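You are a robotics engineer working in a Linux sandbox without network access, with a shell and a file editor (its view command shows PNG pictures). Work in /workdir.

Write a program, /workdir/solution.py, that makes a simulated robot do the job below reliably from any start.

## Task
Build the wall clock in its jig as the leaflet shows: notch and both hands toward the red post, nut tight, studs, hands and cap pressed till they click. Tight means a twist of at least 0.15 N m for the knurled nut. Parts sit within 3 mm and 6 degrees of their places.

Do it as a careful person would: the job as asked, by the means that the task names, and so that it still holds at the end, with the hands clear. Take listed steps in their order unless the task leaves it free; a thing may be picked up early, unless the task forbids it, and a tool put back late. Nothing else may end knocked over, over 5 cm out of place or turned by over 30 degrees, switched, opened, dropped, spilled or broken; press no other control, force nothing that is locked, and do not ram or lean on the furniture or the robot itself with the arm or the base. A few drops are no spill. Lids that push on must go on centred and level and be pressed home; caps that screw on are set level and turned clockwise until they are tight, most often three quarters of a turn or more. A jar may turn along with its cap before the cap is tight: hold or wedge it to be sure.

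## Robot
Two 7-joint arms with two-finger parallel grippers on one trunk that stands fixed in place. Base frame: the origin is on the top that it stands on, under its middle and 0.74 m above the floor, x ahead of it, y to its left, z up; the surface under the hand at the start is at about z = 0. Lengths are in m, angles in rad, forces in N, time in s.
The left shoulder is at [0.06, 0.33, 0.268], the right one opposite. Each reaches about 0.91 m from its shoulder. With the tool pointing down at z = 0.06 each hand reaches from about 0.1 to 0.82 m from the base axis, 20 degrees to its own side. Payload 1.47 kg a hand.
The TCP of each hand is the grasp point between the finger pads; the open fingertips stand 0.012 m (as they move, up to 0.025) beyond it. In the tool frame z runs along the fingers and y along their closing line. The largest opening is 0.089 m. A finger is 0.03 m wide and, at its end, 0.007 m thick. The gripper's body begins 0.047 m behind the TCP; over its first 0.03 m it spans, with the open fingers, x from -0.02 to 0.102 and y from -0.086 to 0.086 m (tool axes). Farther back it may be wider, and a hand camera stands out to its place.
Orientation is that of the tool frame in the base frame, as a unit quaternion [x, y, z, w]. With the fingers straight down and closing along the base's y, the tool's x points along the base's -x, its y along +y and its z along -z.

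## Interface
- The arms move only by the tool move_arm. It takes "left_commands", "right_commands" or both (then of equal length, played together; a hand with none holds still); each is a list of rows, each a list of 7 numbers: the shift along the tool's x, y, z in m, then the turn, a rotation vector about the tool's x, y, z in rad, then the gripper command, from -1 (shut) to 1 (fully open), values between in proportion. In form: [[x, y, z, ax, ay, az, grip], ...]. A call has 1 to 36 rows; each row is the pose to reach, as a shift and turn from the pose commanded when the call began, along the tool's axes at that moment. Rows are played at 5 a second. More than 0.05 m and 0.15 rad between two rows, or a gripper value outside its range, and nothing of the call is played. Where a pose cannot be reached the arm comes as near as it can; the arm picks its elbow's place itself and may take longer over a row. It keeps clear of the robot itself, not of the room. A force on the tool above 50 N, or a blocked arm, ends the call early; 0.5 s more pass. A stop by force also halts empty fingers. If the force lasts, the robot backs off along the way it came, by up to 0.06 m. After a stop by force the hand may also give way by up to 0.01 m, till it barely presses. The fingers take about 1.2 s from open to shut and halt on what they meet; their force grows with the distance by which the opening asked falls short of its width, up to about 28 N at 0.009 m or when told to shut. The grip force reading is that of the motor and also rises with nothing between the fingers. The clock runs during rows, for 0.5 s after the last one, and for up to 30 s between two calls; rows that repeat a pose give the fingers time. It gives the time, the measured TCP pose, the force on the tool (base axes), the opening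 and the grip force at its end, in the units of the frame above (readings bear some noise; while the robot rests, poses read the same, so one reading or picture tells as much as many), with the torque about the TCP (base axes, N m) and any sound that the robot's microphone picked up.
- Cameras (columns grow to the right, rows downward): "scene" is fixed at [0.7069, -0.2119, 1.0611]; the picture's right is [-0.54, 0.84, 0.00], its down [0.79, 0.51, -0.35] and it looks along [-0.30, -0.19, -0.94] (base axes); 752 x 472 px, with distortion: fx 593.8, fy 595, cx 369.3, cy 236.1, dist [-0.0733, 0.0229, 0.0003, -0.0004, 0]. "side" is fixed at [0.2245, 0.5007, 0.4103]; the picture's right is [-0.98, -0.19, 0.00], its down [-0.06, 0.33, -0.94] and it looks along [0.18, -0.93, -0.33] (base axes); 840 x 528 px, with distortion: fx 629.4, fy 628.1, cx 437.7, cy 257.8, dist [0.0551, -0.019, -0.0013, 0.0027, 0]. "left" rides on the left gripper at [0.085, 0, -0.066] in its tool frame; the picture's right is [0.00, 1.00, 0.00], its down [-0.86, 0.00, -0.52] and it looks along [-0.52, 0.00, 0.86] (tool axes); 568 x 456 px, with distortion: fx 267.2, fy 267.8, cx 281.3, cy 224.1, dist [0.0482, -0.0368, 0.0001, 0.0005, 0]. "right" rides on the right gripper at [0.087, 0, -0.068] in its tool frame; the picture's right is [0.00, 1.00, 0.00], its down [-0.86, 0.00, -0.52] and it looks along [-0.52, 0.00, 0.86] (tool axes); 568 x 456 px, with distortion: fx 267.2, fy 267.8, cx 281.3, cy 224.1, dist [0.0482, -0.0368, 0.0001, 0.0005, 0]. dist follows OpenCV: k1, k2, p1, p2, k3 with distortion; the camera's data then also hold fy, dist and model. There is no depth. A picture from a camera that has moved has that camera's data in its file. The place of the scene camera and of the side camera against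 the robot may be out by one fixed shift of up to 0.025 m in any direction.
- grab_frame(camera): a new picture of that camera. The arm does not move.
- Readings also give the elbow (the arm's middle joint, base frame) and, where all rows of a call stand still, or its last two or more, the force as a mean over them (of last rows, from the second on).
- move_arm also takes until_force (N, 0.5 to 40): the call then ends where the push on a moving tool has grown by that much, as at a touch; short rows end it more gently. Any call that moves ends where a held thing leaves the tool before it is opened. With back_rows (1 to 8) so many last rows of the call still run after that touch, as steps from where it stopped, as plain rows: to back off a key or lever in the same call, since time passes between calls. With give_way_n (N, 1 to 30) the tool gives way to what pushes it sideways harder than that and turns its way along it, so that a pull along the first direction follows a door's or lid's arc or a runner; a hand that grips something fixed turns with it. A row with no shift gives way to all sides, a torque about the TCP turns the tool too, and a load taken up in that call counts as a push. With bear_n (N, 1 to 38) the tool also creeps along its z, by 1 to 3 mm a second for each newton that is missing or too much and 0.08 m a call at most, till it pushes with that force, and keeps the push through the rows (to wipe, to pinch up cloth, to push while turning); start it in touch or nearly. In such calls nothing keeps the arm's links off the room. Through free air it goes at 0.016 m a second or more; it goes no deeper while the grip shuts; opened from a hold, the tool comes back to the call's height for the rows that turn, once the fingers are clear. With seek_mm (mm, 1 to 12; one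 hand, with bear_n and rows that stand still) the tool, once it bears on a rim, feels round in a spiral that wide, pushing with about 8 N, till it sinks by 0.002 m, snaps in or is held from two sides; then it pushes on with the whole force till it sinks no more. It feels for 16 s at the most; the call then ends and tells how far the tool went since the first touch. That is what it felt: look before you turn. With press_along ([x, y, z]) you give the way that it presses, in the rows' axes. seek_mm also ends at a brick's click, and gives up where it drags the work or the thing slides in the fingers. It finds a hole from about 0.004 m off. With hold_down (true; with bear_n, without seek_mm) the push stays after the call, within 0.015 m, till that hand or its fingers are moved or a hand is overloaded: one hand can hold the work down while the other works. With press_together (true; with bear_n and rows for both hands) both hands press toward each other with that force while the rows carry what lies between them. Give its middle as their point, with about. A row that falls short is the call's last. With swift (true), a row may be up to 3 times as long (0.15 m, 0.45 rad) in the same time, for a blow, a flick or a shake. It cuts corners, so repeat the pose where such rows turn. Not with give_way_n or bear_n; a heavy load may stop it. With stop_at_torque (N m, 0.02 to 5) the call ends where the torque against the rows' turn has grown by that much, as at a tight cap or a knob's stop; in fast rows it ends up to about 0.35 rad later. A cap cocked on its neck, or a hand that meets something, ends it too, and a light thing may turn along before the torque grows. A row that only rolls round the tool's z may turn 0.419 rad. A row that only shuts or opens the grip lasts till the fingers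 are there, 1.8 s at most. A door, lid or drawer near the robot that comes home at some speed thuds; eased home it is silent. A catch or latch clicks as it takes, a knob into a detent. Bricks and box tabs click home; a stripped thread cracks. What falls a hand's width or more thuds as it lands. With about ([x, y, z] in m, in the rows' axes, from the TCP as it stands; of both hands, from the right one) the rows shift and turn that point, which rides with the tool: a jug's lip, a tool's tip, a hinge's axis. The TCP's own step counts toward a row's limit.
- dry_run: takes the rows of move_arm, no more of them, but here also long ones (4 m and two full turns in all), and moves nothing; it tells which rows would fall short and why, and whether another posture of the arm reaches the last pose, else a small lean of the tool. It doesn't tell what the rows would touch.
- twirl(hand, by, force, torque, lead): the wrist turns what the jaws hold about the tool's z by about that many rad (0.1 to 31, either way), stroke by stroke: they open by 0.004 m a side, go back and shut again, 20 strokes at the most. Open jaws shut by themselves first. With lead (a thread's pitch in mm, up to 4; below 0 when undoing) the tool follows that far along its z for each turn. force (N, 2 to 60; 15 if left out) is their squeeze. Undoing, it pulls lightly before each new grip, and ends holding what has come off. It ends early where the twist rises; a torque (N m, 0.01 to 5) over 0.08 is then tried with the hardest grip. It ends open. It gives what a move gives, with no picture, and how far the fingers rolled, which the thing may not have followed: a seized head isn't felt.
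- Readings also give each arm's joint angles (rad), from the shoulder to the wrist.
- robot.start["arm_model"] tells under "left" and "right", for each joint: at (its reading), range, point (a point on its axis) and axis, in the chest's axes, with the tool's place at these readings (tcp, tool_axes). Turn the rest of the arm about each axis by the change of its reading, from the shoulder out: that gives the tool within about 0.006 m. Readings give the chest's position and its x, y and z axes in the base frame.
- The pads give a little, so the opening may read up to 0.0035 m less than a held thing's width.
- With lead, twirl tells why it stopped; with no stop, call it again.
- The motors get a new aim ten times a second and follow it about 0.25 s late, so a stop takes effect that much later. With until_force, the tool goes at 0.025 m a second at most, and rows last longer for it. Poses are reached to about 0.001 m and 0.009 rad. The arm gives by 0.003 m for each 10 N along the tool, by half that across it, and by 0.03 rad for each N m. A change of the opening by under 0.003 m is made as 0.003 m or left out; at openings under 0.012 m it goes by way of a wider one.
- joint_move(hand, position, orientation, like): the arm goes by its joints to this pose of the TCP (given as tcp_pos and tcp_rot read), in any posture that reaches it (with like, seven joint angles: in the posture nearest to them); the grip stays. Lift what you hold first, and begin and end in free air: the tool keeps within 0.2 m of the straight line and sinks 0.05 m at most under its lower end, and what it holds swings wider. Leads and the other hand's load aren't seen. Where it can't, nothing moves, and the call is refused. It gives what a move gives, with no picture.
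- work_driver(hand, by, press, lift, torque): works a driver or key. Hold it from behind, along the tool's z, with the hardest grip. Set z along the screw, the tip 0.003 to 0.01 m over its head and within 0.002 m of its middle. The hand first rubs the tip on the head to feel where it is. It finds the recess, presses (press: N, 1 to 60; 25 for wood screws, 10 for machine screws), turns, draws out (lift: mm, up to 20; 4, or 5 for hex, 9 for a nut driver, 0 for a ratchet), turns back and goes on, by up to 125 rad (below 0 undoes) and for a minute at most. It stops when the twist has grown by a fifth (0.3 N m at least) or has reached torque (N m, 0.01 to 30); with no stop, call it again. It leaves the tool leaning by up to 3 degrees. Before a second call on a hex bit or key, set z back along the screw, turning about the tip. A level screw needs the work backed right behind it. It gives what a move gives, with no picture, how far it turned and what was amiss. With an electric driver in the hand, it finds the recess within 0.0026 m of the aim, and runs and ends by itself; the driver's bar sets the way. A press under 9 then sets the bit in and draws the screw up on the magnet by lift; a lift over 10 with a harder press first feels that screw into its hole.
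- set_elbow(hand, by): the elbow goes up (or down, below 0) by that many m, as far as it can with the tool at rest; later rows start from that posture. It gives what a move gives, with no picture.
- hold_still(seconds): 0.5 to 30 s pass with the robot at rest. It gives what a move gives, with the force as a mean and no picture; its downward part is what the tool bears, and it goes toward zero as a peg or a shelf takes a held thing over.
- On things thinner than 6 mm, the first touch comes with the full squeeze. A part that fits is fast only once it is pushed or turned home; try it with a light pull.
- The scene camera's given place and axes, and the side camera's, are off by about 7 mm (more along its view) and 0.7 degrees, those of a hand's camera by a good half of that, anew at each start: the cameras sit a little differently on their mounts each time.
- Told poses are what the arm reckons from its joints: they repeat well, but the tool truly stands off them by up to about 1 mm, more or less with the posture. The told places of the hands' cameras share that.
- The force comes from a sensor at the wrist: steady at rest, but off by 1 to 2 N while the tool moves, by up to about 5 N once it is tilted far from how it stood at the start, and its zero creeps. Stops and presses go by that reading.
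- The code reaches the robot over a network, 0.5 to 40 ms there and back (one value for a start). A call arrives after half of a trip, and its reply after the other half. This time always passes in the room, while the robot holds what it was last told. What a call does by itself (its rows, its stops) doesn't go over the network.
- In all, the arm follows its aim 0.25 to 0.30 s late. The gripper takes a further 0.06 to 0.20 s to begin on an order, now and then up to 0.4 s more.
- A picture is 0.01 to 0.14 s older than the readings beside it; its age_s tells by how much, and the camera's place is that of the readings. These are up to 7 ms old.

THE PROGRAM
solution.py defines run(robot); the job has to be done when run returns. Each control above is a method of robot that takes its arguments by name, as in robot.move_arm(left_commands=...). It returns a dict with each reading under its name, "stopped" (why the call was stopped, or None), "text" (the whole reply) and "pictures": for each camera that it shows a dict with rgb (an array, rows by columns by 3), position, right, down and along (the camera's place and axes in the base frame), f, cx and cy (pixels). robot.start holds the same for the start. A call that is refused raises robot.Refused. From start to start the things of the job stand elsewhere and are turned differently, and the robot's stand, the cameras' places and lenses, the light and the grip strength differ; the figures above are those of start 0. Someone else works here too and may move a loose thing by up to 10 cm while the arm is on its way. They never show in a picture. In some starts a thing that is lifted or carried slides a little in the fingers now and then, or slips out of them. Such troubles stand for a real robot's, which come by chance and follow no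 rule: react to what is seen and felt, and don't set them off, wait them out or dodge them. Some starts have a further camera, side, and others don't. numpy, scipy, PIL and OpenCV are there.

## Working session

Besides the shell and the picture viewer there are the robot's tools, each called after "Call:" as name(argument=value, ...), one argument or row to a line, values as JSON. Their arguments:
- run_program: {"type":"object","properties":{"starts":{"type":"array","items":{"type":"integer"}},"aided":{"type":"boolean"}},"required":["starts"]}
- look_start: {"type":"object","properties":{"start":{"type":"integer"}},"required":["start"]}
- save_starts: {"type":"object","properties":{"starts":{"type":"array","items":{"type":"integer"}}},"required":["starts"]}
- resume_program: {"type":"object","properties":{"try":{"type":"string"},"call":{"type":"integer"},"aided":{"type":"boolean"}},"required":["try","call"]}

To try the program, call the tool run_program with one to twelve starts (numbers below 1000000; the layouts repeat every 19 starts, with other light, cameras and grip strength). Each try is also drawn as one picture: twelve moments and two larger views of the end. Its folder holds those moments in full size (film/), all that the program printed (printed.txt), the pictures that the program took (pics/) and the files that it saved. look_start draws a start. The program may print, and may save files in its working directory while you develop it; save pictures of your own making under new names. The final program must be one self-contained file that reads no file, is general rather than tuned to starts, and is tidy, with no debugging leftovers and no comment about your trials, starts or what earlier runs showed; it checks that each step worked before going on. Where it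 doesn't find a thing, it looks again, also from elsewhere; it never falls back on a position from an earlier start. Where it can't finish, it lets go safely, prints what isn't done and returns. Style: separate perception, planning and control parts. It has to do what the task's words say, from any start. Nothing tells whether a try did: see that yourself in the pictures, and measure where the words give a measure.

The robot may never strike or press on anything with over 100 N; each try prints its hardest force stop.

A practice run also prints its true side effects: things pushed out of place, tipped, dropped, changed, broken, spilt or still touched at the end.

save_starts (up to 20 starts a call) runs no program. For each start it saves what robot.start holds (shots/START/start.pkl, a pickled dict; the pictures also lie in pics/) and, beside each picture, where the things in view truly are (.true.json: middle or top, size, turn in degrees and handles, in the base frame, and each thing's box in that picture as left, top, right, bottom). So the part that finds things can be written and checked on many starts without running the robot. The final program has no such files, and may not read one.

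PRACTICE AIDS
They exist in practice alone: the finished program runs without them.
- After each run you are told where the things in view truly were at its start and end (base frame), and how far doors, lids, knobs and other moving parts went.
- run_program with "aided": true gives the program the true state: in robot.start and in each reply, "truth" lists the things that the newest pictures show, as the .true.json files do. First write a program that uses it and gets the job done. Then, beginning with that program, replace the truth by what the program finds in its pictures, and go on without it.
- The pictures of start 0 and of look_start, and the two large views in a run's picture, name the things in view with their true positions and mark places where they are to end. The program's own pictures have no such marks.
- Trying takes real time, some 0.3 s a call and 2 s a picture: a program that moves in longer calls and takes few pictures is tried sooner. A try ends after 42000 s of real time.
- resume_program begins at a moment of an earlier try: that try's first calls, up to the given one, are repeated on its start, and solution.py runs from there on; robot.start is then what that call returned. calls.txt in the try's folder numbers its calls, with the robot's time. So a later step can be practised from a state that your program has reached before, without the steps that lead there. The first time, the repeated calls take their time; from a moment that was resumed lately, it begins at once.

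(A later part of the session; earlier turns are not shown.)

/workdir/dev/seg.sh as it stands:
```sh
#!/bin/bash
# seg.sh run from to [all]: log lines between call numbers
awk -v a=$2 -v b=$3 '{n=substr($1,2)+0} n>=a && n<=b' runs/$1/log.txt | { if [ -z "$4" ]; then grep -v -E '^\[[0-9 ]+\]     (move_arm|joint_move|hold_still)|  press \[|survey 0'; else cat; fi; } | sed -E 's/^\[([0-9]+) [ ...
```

```bash
cd /workdir && W=230 bash dev/seg.sh 032_start2 1 112 all | grep -v "survey 0\|hold_still" | head -n 90
```

```text
1 joint_move p [222.9 -95.4 436.8] F [-0.1 0.1 -0.3] w 88.8 
2 joint_move p [ 267.5 -292.5 550.1] F [ 0.1 0. -0.1] w 88.8 
3 move_arm p [364.4 411.1 327.5] F [ 0. -0.1 0.2] w 29.6 
4 joint_move p [387.6 218.3 266.5] F [ 0. -0.4 0.2] w 29.6 
7 joint_move p [325.3 238.5 182.3] F [-0.1 -0.3 0.3] w 29.6 
10 joint_move p [394.7 262.2 179.3] F [ 0. -0.2 0. ] w 29.6 
13 joint_move p [355.3 235.9 182.5] F [-0.3 0. -0.1] w 29.6 
16 joint_move p [358.7 206.2 179.4] F [-0.5 -0.2 0. ] w 29.6 
18 calib [ 2.72 2.43 -8.67] [-0.132 -0.333 0.012] [356.45 251.19 0. ] -45.024 0.892
19 joint_move p [493.8 463.4 215.4] F [-0.2 0. 0.2] w 29.6 
22 joint_move p [345.5 125.5 230.4] F [-0.2 -0.4 0. ] w 29.6 
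23 joint_move p [ 74.8 78.1 215.5] F [-0.2 -0.2 -0.3] w 29.6 
26 joint_move p [159.5 28.4 414. ] F [0. 0.1 0.2] w 29.6 
27 joint_move p [ 153.3 -174.5 214.7] F [ 0.1 -0.5 -0.1] w 29.6 
30 joint_move p [ 187.6 -130.8 355. ] F [ 0.1 -0.5 -0.2] w 29.6 
31 joint_move p [ 93.2 -34.7 698.4] OFF [-0.25 -0.92 1.41] 0.004 F [ 0.1 -0.1 0.2] w 29.6 
32 joint_move p [255.6 185.3 859.2] F [-0.3 -0.1 0. ] w 29.6 
32 POSTURE differs 0.642 [ 1.831 -1.035 -0.595 1.621 0.805 1.023 -0.141]
33 joint_move p [ 35.1 90.5 741.6] OFF [-0.89 0.48 1.92] 0.004 F [-0.1 0.1 -0.2] w 29.6 
34 joint_move p [-104.7 96.3 578.1] F [-0.2 -0.2 0.3] w 29.6 
35 joint_move p [-76.8 80.1 215.8] F [-0.3 -0.4 0. ] w 29.6 
38 refused it found no way there; nothing moved [ 2.028 -0.812 0.038 2.777 0.038 1.012 -0.054] [ 2.231 -1.007 -0.104 2.384 0.043 0.94 0.222 ]
39 refused it found no way there; nothing moved [ 2.028 -0.812 0.038 2.777 0.038 1.012 -0.054] [ 2.129 -0.909 -0.033 2.580 0.040 0.976 0.084 ]
40 joint_move p [-99. 58. 280.9] F [-0.1 -0.1 0. ] w 29.6 
41 refused it found no way there; nothing moved [ 2.021 -0.862 0.049 2.679 0.087 0.997 -0.026] [ 2.129 -0.909 -0.033 2.580 0.040 0.976 0.084 ]
42 refused it found no way there; nothing moved [ 2.021 -0.862 0.049 2.679 0.087 0.997 -0.026] [ 1.959 -0.772 0.220 2.174 -0.002 0.935 0.764]
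43 refused it found no way there; nothing moved [ 2.021 -0.862 0.049 2.679 0.087 0.997 -0.026] [ 1.990 -0.817 0.134 2.426 0.042 0.966 0.369]
44 refused it found no way there; nothing moved [ 2.021 -0.862 0.049 2.679 0.087 0.997 -0.026] [ 2.005 -0.839 0.091 2.552 0.064 0.981 0.171]
45 joint_move p [-107.6 46.4 310. ] F [-0.3 0. -0.2] w 29.6 
46 refused it found no way there; nothing moved [ 1.984 -0.852 0.096 2.615 0.094 0.993 0.059] [ 2.005 -0.839 0.091 2.552 0.064 0.981 0.171]
47 joint_move p [-27. 146.5 483.8] F [-0.3 -0.3 0.2] w 29.6 
47 POSTURE differs 3.027 [ 1.751 -0.648 -0.033 1.847 -2.894 -1.484 2.283]
48 refused it found no way there; nothing moved [ 1.751 -0.648 -0.033 1.847 -2.894 -1.484 2.283] [ 1.722 -0.791 -0.081 1.750 -2.155 -0.523 1.388]
49 joint_move p [-103.5 79.9 611. ] F [-0.5 -0.1 0.5] w 29.6 
50 refused it found no way there; nothing moved [ 1.628 -0.716 -0.033 1.803 -2.442 -1.047 1.77 ] [ 1.722 -0.791 -0.081 1.750 -2.155 -0.523 1.388]
51 joint_move p [-109.9 67.4 700.7] F [ 0.2 -0.2 -0.1] w 29.6 
52 refused it found no way there; nothing moved [ 1.62 -0.752 -0.051 1.785 -2.241 -0.813 1.536] [ 1.722 -0.791 -0.081 1.750 -2.155 -0.523 1.388]
53 joint_move p [-104.2 68.8 747.5] F [-0.2 0.1 0.5] w 29.6 
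54 refused it found no way there; nothing moved [ 1.686 -0.771 -0.068 1.765 -2.217 -0.665 1.471] [ 1.722 -0.791 -0.081 1.750 -2.155 -0.523 1.388]
55 joint_move p [-101.4 66.1 749.4] OFF [ -93.77 256.13 -108.31] 0.841 F [-0.1 -0.3 0. ] w 29.6 stops so far: 1 | stopped (left hand): the arm was blocked (arm near the robot's body)
55 POSTURE differs 0.491 [ 1.677 -0.768 -0.07 1.761 -2.213 -0.66 1.473]
55 TROUBLE finding the jig and the parts the arm ran into something
56 joint_move p [-70. 69.9 803.4] OFF [-167.79 193.31 -76.52] 0.795 F [2.3 5.9 1.4] w 34.1 stops so far: 2, the hardest at 62 N | stopped (left hand): the force on the tool passed its limit at 62 N (the readings are from after the
56 POSTURE differs 0.453 [ 1.627 -0.782 -0.105 1.74 -2.063 -0.571 1.47 ]
56 TROUBLE finding the jig and the parts the arm ran into something
57 joint_move p [162.2 207.9 999.9] F [-0.1 -0.2 0.2] w 42.4 stops so far: 2, the hardest at 62 N
58 joint_move p [308.4 75.5 842.9] F [ 0.2 -0.4 0.3] w 42.4 stops so far: 2, the hardest at 62 N
59 joint_move p [429.3 92.5 545.8] F [ 0.3 -0.5 0.5] w 42.4 stops so far: 2, the hardest at 62 N
60 joint_move p [354.6 208.2 266.5] F [-0.2 -0.5 0.1] w 42.4 stops so far: 2, the hardest at 62 N
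63 joint_move p [335.6 291. 183.1] F [-0.2 -0.2 0. ] w 42.4 stops so far: 2, the hardest at 62 N
66 joint_move p [395. 239.5 179.3] F [-0.2 -0.5 0. ] w 42.4 stops so far: 2, the hardest at 62 N
68 NO WAY 0 0
68 NO WAY 0 0
68 NO WAY 0 0
69 joint_move p [328.7 243.1 179.1] F [-0.1 -0.4 0.2] w 42.4 stops so far: 2, the hardest at 62 N
71 calib [ 2.23 2.48 -8.87] [-0.055 -0.243 0.020] [356.73 251.25 0. ] -44.977 0.886
72 joint_move p [493.8 464.8 215.9] F [-0.5 -0.3 0. ] w 42.4 stops so far: 2, the hardest at 62 N
75 joint_move p [345.3 126.3 231. ] F [-0.1 -0.2 0. ] w 42.4 stops so far: 2, the hardest at 62 N
76 joint_move p [ 74.1 77.7 215.4] F [-0.5 -0.1 0. ] w 42.4 stops so far: 2, the hardest at 62 N
79 joint_move p [256.6 -72.6 215.8] F [-0.2 -0.3 0.4] w 42.4 stops so far: 2, the hardest at 62 N
82 joint_move p [170.2 131.1 380.1] F [-0.3 -0.3 -0.1] w 42.4 stops so far: 2, the hardest at 62 N
83 joint_move p [-111.3 183.5 323.3] F [ 0.2 -0.3 -0.2] w 42.4 stops so far: 2, the hardest at 62 N
84 joint_move p [-111.7 60.3 215. ] F [-0.1 -0.3 0.3] w 42.4 stops so far: 2, the hardest at 62 N
87 joint_move p [ 12.9 127.8 347.5] F [-0.4 -0.5 0.1] w 42.4 stops so far: 2, the hardest at 62 N
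88 joint_move p [255.6 157.8 290. ] F [-0.1 -0.3 -0.1] w 42.4 stops so far: 2, the hardest at 62 N
89 joint_move p [329.7 447.7 215.3] F [-0.1 -0.5 -0.1] w 42.4 stops so far: 2, the hardest at 62 N
92 joint_move p [651.8 314.7 216. ] F [-0.1 -0.2 0. ] w 42.4 stops so far: 2, the hardest at 62 N
95 joint_move p [650.8 315.3 315. ] F [-0.1 -0.3 0.1] w 42.4 stops so far: 2, the hardest at 62 N
96 joint_move p [481.8 -28.2 318.1] F [-0.1 -0.3 -0.3] w 42.4 stops so far: 2, the hardest at 62 N
97 joint_move p [ 155.8 -174.2 315.3] F [-0.1 -0.3 0.1] w 42.4 stops so far: 2, the hardest at 62 N
97 POSTURE differs 0.415 [ 0.988 -0.01 0.417 1.843 -0.058 1.157 0.38 ]
98 joint_move p [ 154.8 -174.5 215.8] F [ 0. -0.3 0. ] w 42.4 stops so far: 2, the hardest at 62 N
101 joint_move p [ 359.9 -103. 482.1] OFF [ 0.42 -1.13 -1.55] 0.004 F [-0.2 -0.2 0.5] w 42.4 stops so far: 2, the hardest at 62 N
102 joint_move p [452.1 162.9 717.7] OFF [ 0.76 -2.02 -1.73] 0.006 F [ 0.1 -0.3 0.2] w 42.4 stops so far: 2, the hardest at 62 N
103 joint_move p [362.3 516.2 832.1] F [-0.1 -0.2 0.3] w 42.4 stops so far: 2, the hardest at 62 N
103 POSTURE differs 0.639 [ 0.386 -0.857 -0.531 1.703 0.44 0.658 -0.871]
104 joint_move p [ 162.5 426.8 1002.8] F [-0.2 0.1 0.2] w 42.4 stops so far: 2, the hardest at 62 N
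105 joint_move p [ 3.1 634.2 1021.3] OFF [-1.27 0.03 1.07] 0.003 F [-0.2 0.1 0.4] w 42.4 stops so far: 2, the hardest at 62 N
106 joint_move p [ -59.5 322.2 1005.8] OFF [ 0.35 -0.88 -1.32] 0.003 F [-0.3 -0.4 0.2] w 42.4 stops so far: 2, the hardest at 62 N
107 joint_move p [-227.4 133.9 837.4] F [-0.2 -0.4 0.2] w 42.4 stops so far: 2, the hardest at 62 N
108 joint_move p [-244.7 48.6 528.9] F [-0.1 -0.4 0. ] w 42.4 stops so far: 2, the hardest at 62 N
109 joint_move p [-135.6 91.1 232.7] F [-0.1 -0.5 0. ] w 42.4 stops so far: 2, the hardest at 62 N
110 joint_move p [-76.5 80.3 215.9] F [ 0. -0.3 0. ] w 42.4 stops so far: 2, the hardest at 62 N
112 calib [ 2.45 2.38 -8.83] [-0.044 -0.251 0.000] [356.78 251.29 0. ] -44.972 0.871
112 leaflet [199.58 18.61 0. ] 0.856
112 board [ 5.73 -229.68 0. ] 0.685
112 face [-98.54 161.47 46.78] 4.892 0.877
112 found nut [257.45 330.78 4.74] [-0.015 -0.001 0.999] 0.038
112 found stud [177.78 289.82 6.99] [ 0.388 0.920 -0.033] 0.060
112 found stud [363.76 60.56 6.29] [-0.942 0.332 -0.038] 0.073
```

```bash
cd /workdir && W=200 bash dev/seg.sh 032_start2 764 830 all | grep -v "joint_move\|hold_still" | head -n 70; W=200 bash dev/seg.sh 032_start2 983 1040
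```

```text
764 TRUTH hour stud tool [-1.1 -0.4 0. ] jig [-1.1 -0. -0. ] yaw 64 tilt 0 0 [0.066, 0.082]
764 STEP 13 the hour hand
765 move_arm p [398. 263.4 119.9] F [ 0.1 -0.4 -0.3] w 25.6 stops so far: 2, the hardest at 62 N
771 move_arm {'until_force': 6} p [300.1 106.7 72.6] F [ 0.3 -0.4 -0.2] w 25.6 stops so far: 2, the hardest at 62 N
773 part hour hand [ 0.37 -0.1 1.87] -0.056 0.893 lean 0.0
773 TRUTH short hour hand tool [-2.1 -0.2 1.4] jig [ 0.2 2. -1.4] yaw 0 tilt 0 0 [0.022, 0.029]
774 move_arm p [299.5 106.6 63. ] F [ 0.1 -0.2 -0.3] w 25.6 stops so far: 2, the hardest at 62 N
775 move_arm {'until_force': 4} p [299.4 106.8 47.7] F [ 0.2 -0.3 -0.2] w 25.6 stops so far: 2, the hardest at 62 N
775 take: touched False short -0.38
776 move_arm p [299.4 106.8 47.7] F [ 0.2 -0.1 -0.1] w 14.0 stops so far: 2, the hardest at 62 N
777 held [-0.25 -0.27 23.83] 14.0
778 move_arm p [299.4 106.6 83.3] F [-0.1 -0.2 -0.3] w 14.0 stops so far: 2, the hardest at 62 N
779 move_arm p [299.7 106.4 95.2] F [ 0.1 -0.2 -0.7] w 14.0 stops so far: 2, the hardest at 62 N
784 in hand hour hand [-0.33 -0.21 0.36] [ 0.052 0.015 -0.137] 0.873
784 TRUTH short hour hand tool [-1.7 -0.7 1.1] jig [-1.7 0.7 -1.1] yaw 0 tilt 1 0 [0.125, 0.132]
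785 move_arm p [357. 251. 131.9] F [ 0.2 -0.2 -0.4] w 14.0 stops so far: 2, the hardest at 62 N
786 move_arm {'until_force': 2.5} p [357.1 250.8 112. ] OFF [ 0.24 -0.06 -4.23] 0.004 F [ 0.5 -0.2 0.2] w 14.0 stops so far: 2, the hardest at 62 N | stopped in row 23 (left hand): touch
786 insert hour hand offset [0.11 0.17] -0.06 stop 88.17 True
787 move_arm p [357.1 250.8 111.9] F [ 0.4 -0.3 -0.4] w 20.0 stops so far: 2, the hardest at 62 N
788 move_arm p [356.9 251.2 145.3] F [ 0.2 -0.2 -0.1] w 20.0 stops so far: 2, the hardest at 62 N
794 shaft [ 0.27 -0.26 -0.53] 0.738 2
794 seated hour hand [-0.44 -0.24 1.67] [-0. 6.154 2.470] 0.863
794 TRUTH short hour hand tool [-0.5 -1.8 0.6] jig [-1.6 0.9 -0.5] yaw 2 tilt 5 0 [0.082, 0.096]
795 move_arm p [330.4 253.1 176.3] F [ 0.3 -0.1 -0.4] w 8.1 stops so far: 2, the hardest at 62 N
798 move_arm p [356.8 251.2 132.7] F [ 0.3 -0.1 -0.2] w 8.1 stops so far: 2, the hardest at 62 N
799 move_arm {'until_force': 2.5} p [356.9 251. 118. ] OFF [ 0.1 -0.09 -3. ] 0.006 F [ 0.2 -0.3 0.2] w 8.1 stops so far: 2, the hardest at 62 N | stopped in row 18 (left hand): touch
799 press from [ 0.11 0.08 -1. ] True
800 move_arm p [356.8 251. 117.8] OFF [ 1.2 0.13 -1.96] 0.007 F [ 0.4 -0.9 3.3] w 8.1 stops so far: 2, the hardest at 62 N
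800 press [ 0.1 -0.8 3.5 0.02 0. -0.01] [ 0.01 0.08 -0.2 ] False at 11.34 turn [0.12 0.11 0.23]
801 move_arm p [356.7 251.2 117.7] OFF [ 2.18 -0.1 -3.95] 0.010 F [ 0.6 -0.5 6.6] w 8.1 stops so far: 2, the hardest at 62 N
801 press [ 0.3 -0.4 6.8 0.06 0.02 0. ] [-0.09 0.28 -0.3 ] False at 9.94 turn [-0.11 0. 0.35]
802 move_arm p [356.6 250.9 117.6] OFF [ 3.13 0.3 -5.93] 0.015 F [ 0.5 0.1 10.3] w 8.1 stops so far: 2, the hardest at 62 N
802 press [ 0.2 0.2 10.5 0.06 0.04 0. ] [-0.19 -0.02 -0.4 ] False at 4.88 turn [-0.11 0.12 0.35]
803 move_arm p [356.6 250.9 117.5] OFF [ 4.21 0.57 -7.98] 0.012 F [ 0.8 -0.5 14.1] w 8.1 stops so far: 2, the hardest at 62 N
803 press [ 0.5 -0.4 14.3 0.04 0.02 0. ] [-0.19 -0.02 -0.5 ] False at 3.3 turn [-0.01 -0.23 -0.23]
804 move_arm p [356.9 250.7 117.6] OFF [ 5.43 0.83 -10.14] 0.017 F [ 0.8 0.3 17.4] w 8.1 stops so far: 2, the hardest at 62 N
804 press [ 0.5 0.4 17.6 0.09 0.02 0. ] [ 0.11 -0.22 -0.4 ] False at 4.38 turn [-0. -0.11 -0.23]
805 move_arm p [356.5 250.8 116.5] OFF [ 5.98 1.09 -11.14] 0.026 F [ 1.7 -0.2 18.7] w 8.1 heard: snap | stops so far: 2, the hardest at 62 N
805 press [ 1.4 -0.1 18.9 0.04 0.02 -0.01] [-0.29 -0.12 -1.5 ] True at 2.01 turn [ 0.01 0.23 -0.23]
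806 move_arm p [356.3 251.1 117.4] F [ 0.7 -0.3 0. ] w 8.1 stops so far: 2, the hardest at 62 N
807 move_arm p [357.2 251.2 149.7] F [ 0.4 -0.5 -0.2] w 8.1 stops so far: 2, the hardest at 62 N
813 shaft [ 0.21 -0.24 -0.42] 0.755 2
813 seated hour hand [-0.07 -0.07 0.15] [-0. 1.396 4.374] 0.828
813 TRUTH short hour hand tool [-1.6 -0.5 0.9] jig [-1.6 0.9 -0.5] yaw 4 tilt 0 0 [0.085, 0.093]
814 move_arm p [343.5 273.6 176.9] F [ 0. -0.2 -0.3] w 22.0 stops so far: 2, the hardest at 62 N
816 move_arm p [356.3 250.8 139. ] F [ 0.2 -0.3 -0.5] w 22.0 stops so far: 2, the hardest at 62 N
817 move_arm p [356.9 250.9 138.8] F [ 0.2 -0.5 -0.3] w 22.0 stops so far: 2, the hardest at 62 N
818 move_arm {'until_force': 3.0} p [356.6 250.8 114.3] F [ 0.4 -0.3 -0.3] w 22.0 stops so far: 2, the hardest at 62 N
819 move_arm p [356.6 250.8 114.2] F [ 0.4 -0.2 -0.4] w 14.0 stops so far: 2, the hardest at 62 N
820 move_arm {'stop_at_torque': 0.15} p [356.6 250.8 114.2] OFF [ 0.01 0.23 -0.12] 0.024 F [ 0.1 -0.1 -0.2] w 14.0 stops so far: 2, the hardest at 62 N | stopped in row 2 (left hand): the torque grew 
821 move_arm p [356.6 250.8 114.2] F [ 0.2 -0.6 -0.3] w 20.0 stops so far: 2, the hardest at 62 N
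822 move_arm p [356.4 251.2 144.8] F [ 0.3 -0.2 -0.4] w 20.0 stops so far: 2, the hardest at 62 N
828 shaft [ 0.21 -0.11 -0.43] 0.679 2
828 seated hour hand [-0.3 -0.09 -0.1 ] [-0. 1.496 3.842] 0.828
828 TRUTH short hour hand tool [ 0.4 -1.7 0.4] jig [-0.9 1.5 -0.5] yaw 4 tilt 0 0 [0.085, 0.093]
829 move_arm p [330. 253.1 177. ] F [ 0.3 -0.2 -0.3] w 22.7 stops so far: 2, the hardest at 62 N
983 SKIPPED the hour hand
983 STEP 14 the minute hand
991 part minute hand [ 0.02 -0. 1.6 ] -0.011 0.948 lean 0.0
991 TRUTH long minute hand tool [-1.4 0.1 1.1] jig [-0.1 1.4 -1.1] yaw 0 tilt 0 0 [0.022, 0.029]
993 take: touched False short 0.02
995 held [-0.17 -0.16 24.4 ] 14.0
1001 in hand minute hand [-0.63 -0.45 0.47] [ 0.009 -0.194 0.261] 0.923
1001 TRUTH long minute hand tool [-1.5 -0.5 1.4] jig [-1.5 0.6 -1.4] yaw 0 tilt 1 0 [0.125, 0.133]
1010 insert minute hand offset [-0.34 0. ] -0.06 stop 100.3 True
1011 seek [ 1.68 -1.15] 95.3
1019 seated minute hand [ 1.24 -1.01 1.88] [-0. 5.275 -1.744] 0.759
1019 TRUTH long minute hand tool [-0.8 1.5 0.7] jig [ 0.2 -1.8 -0.5] yaw -2 tilt 5 0 [0.088, 0.103]
1024 press from [ 0.09 -0.14 -0.4 ] True
1036 seated minute hand [ 1.24 -0.93 0.45] [-0. 0.961 -2.581] 0.708
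1036 TRUTH long minute hand tool [0.8 1.7 0.3] jig [ 0.2 -1.8 -0.5] yaw -3 tilt 0 0 [0.093, 0.1]
1036 STEP 15 the cap
```

```bash
cd /workdir && wc -l src/*.py
```

```text
   176 src/00_head.py
   183 src/10_models.py
   341 src/20_perception.py
   154 src/22_silhouettes.py
   192 src/24_search.py
   212 src/30_planning.py
   145 src/32_bench.py
   224 src/34_grasps.py
   184 src/40_control.py
   228 src/45_rig.py
   221 src/47_scout.py
   503 src/50_job.py
    43 src/60_debug.py
  2806 total
```

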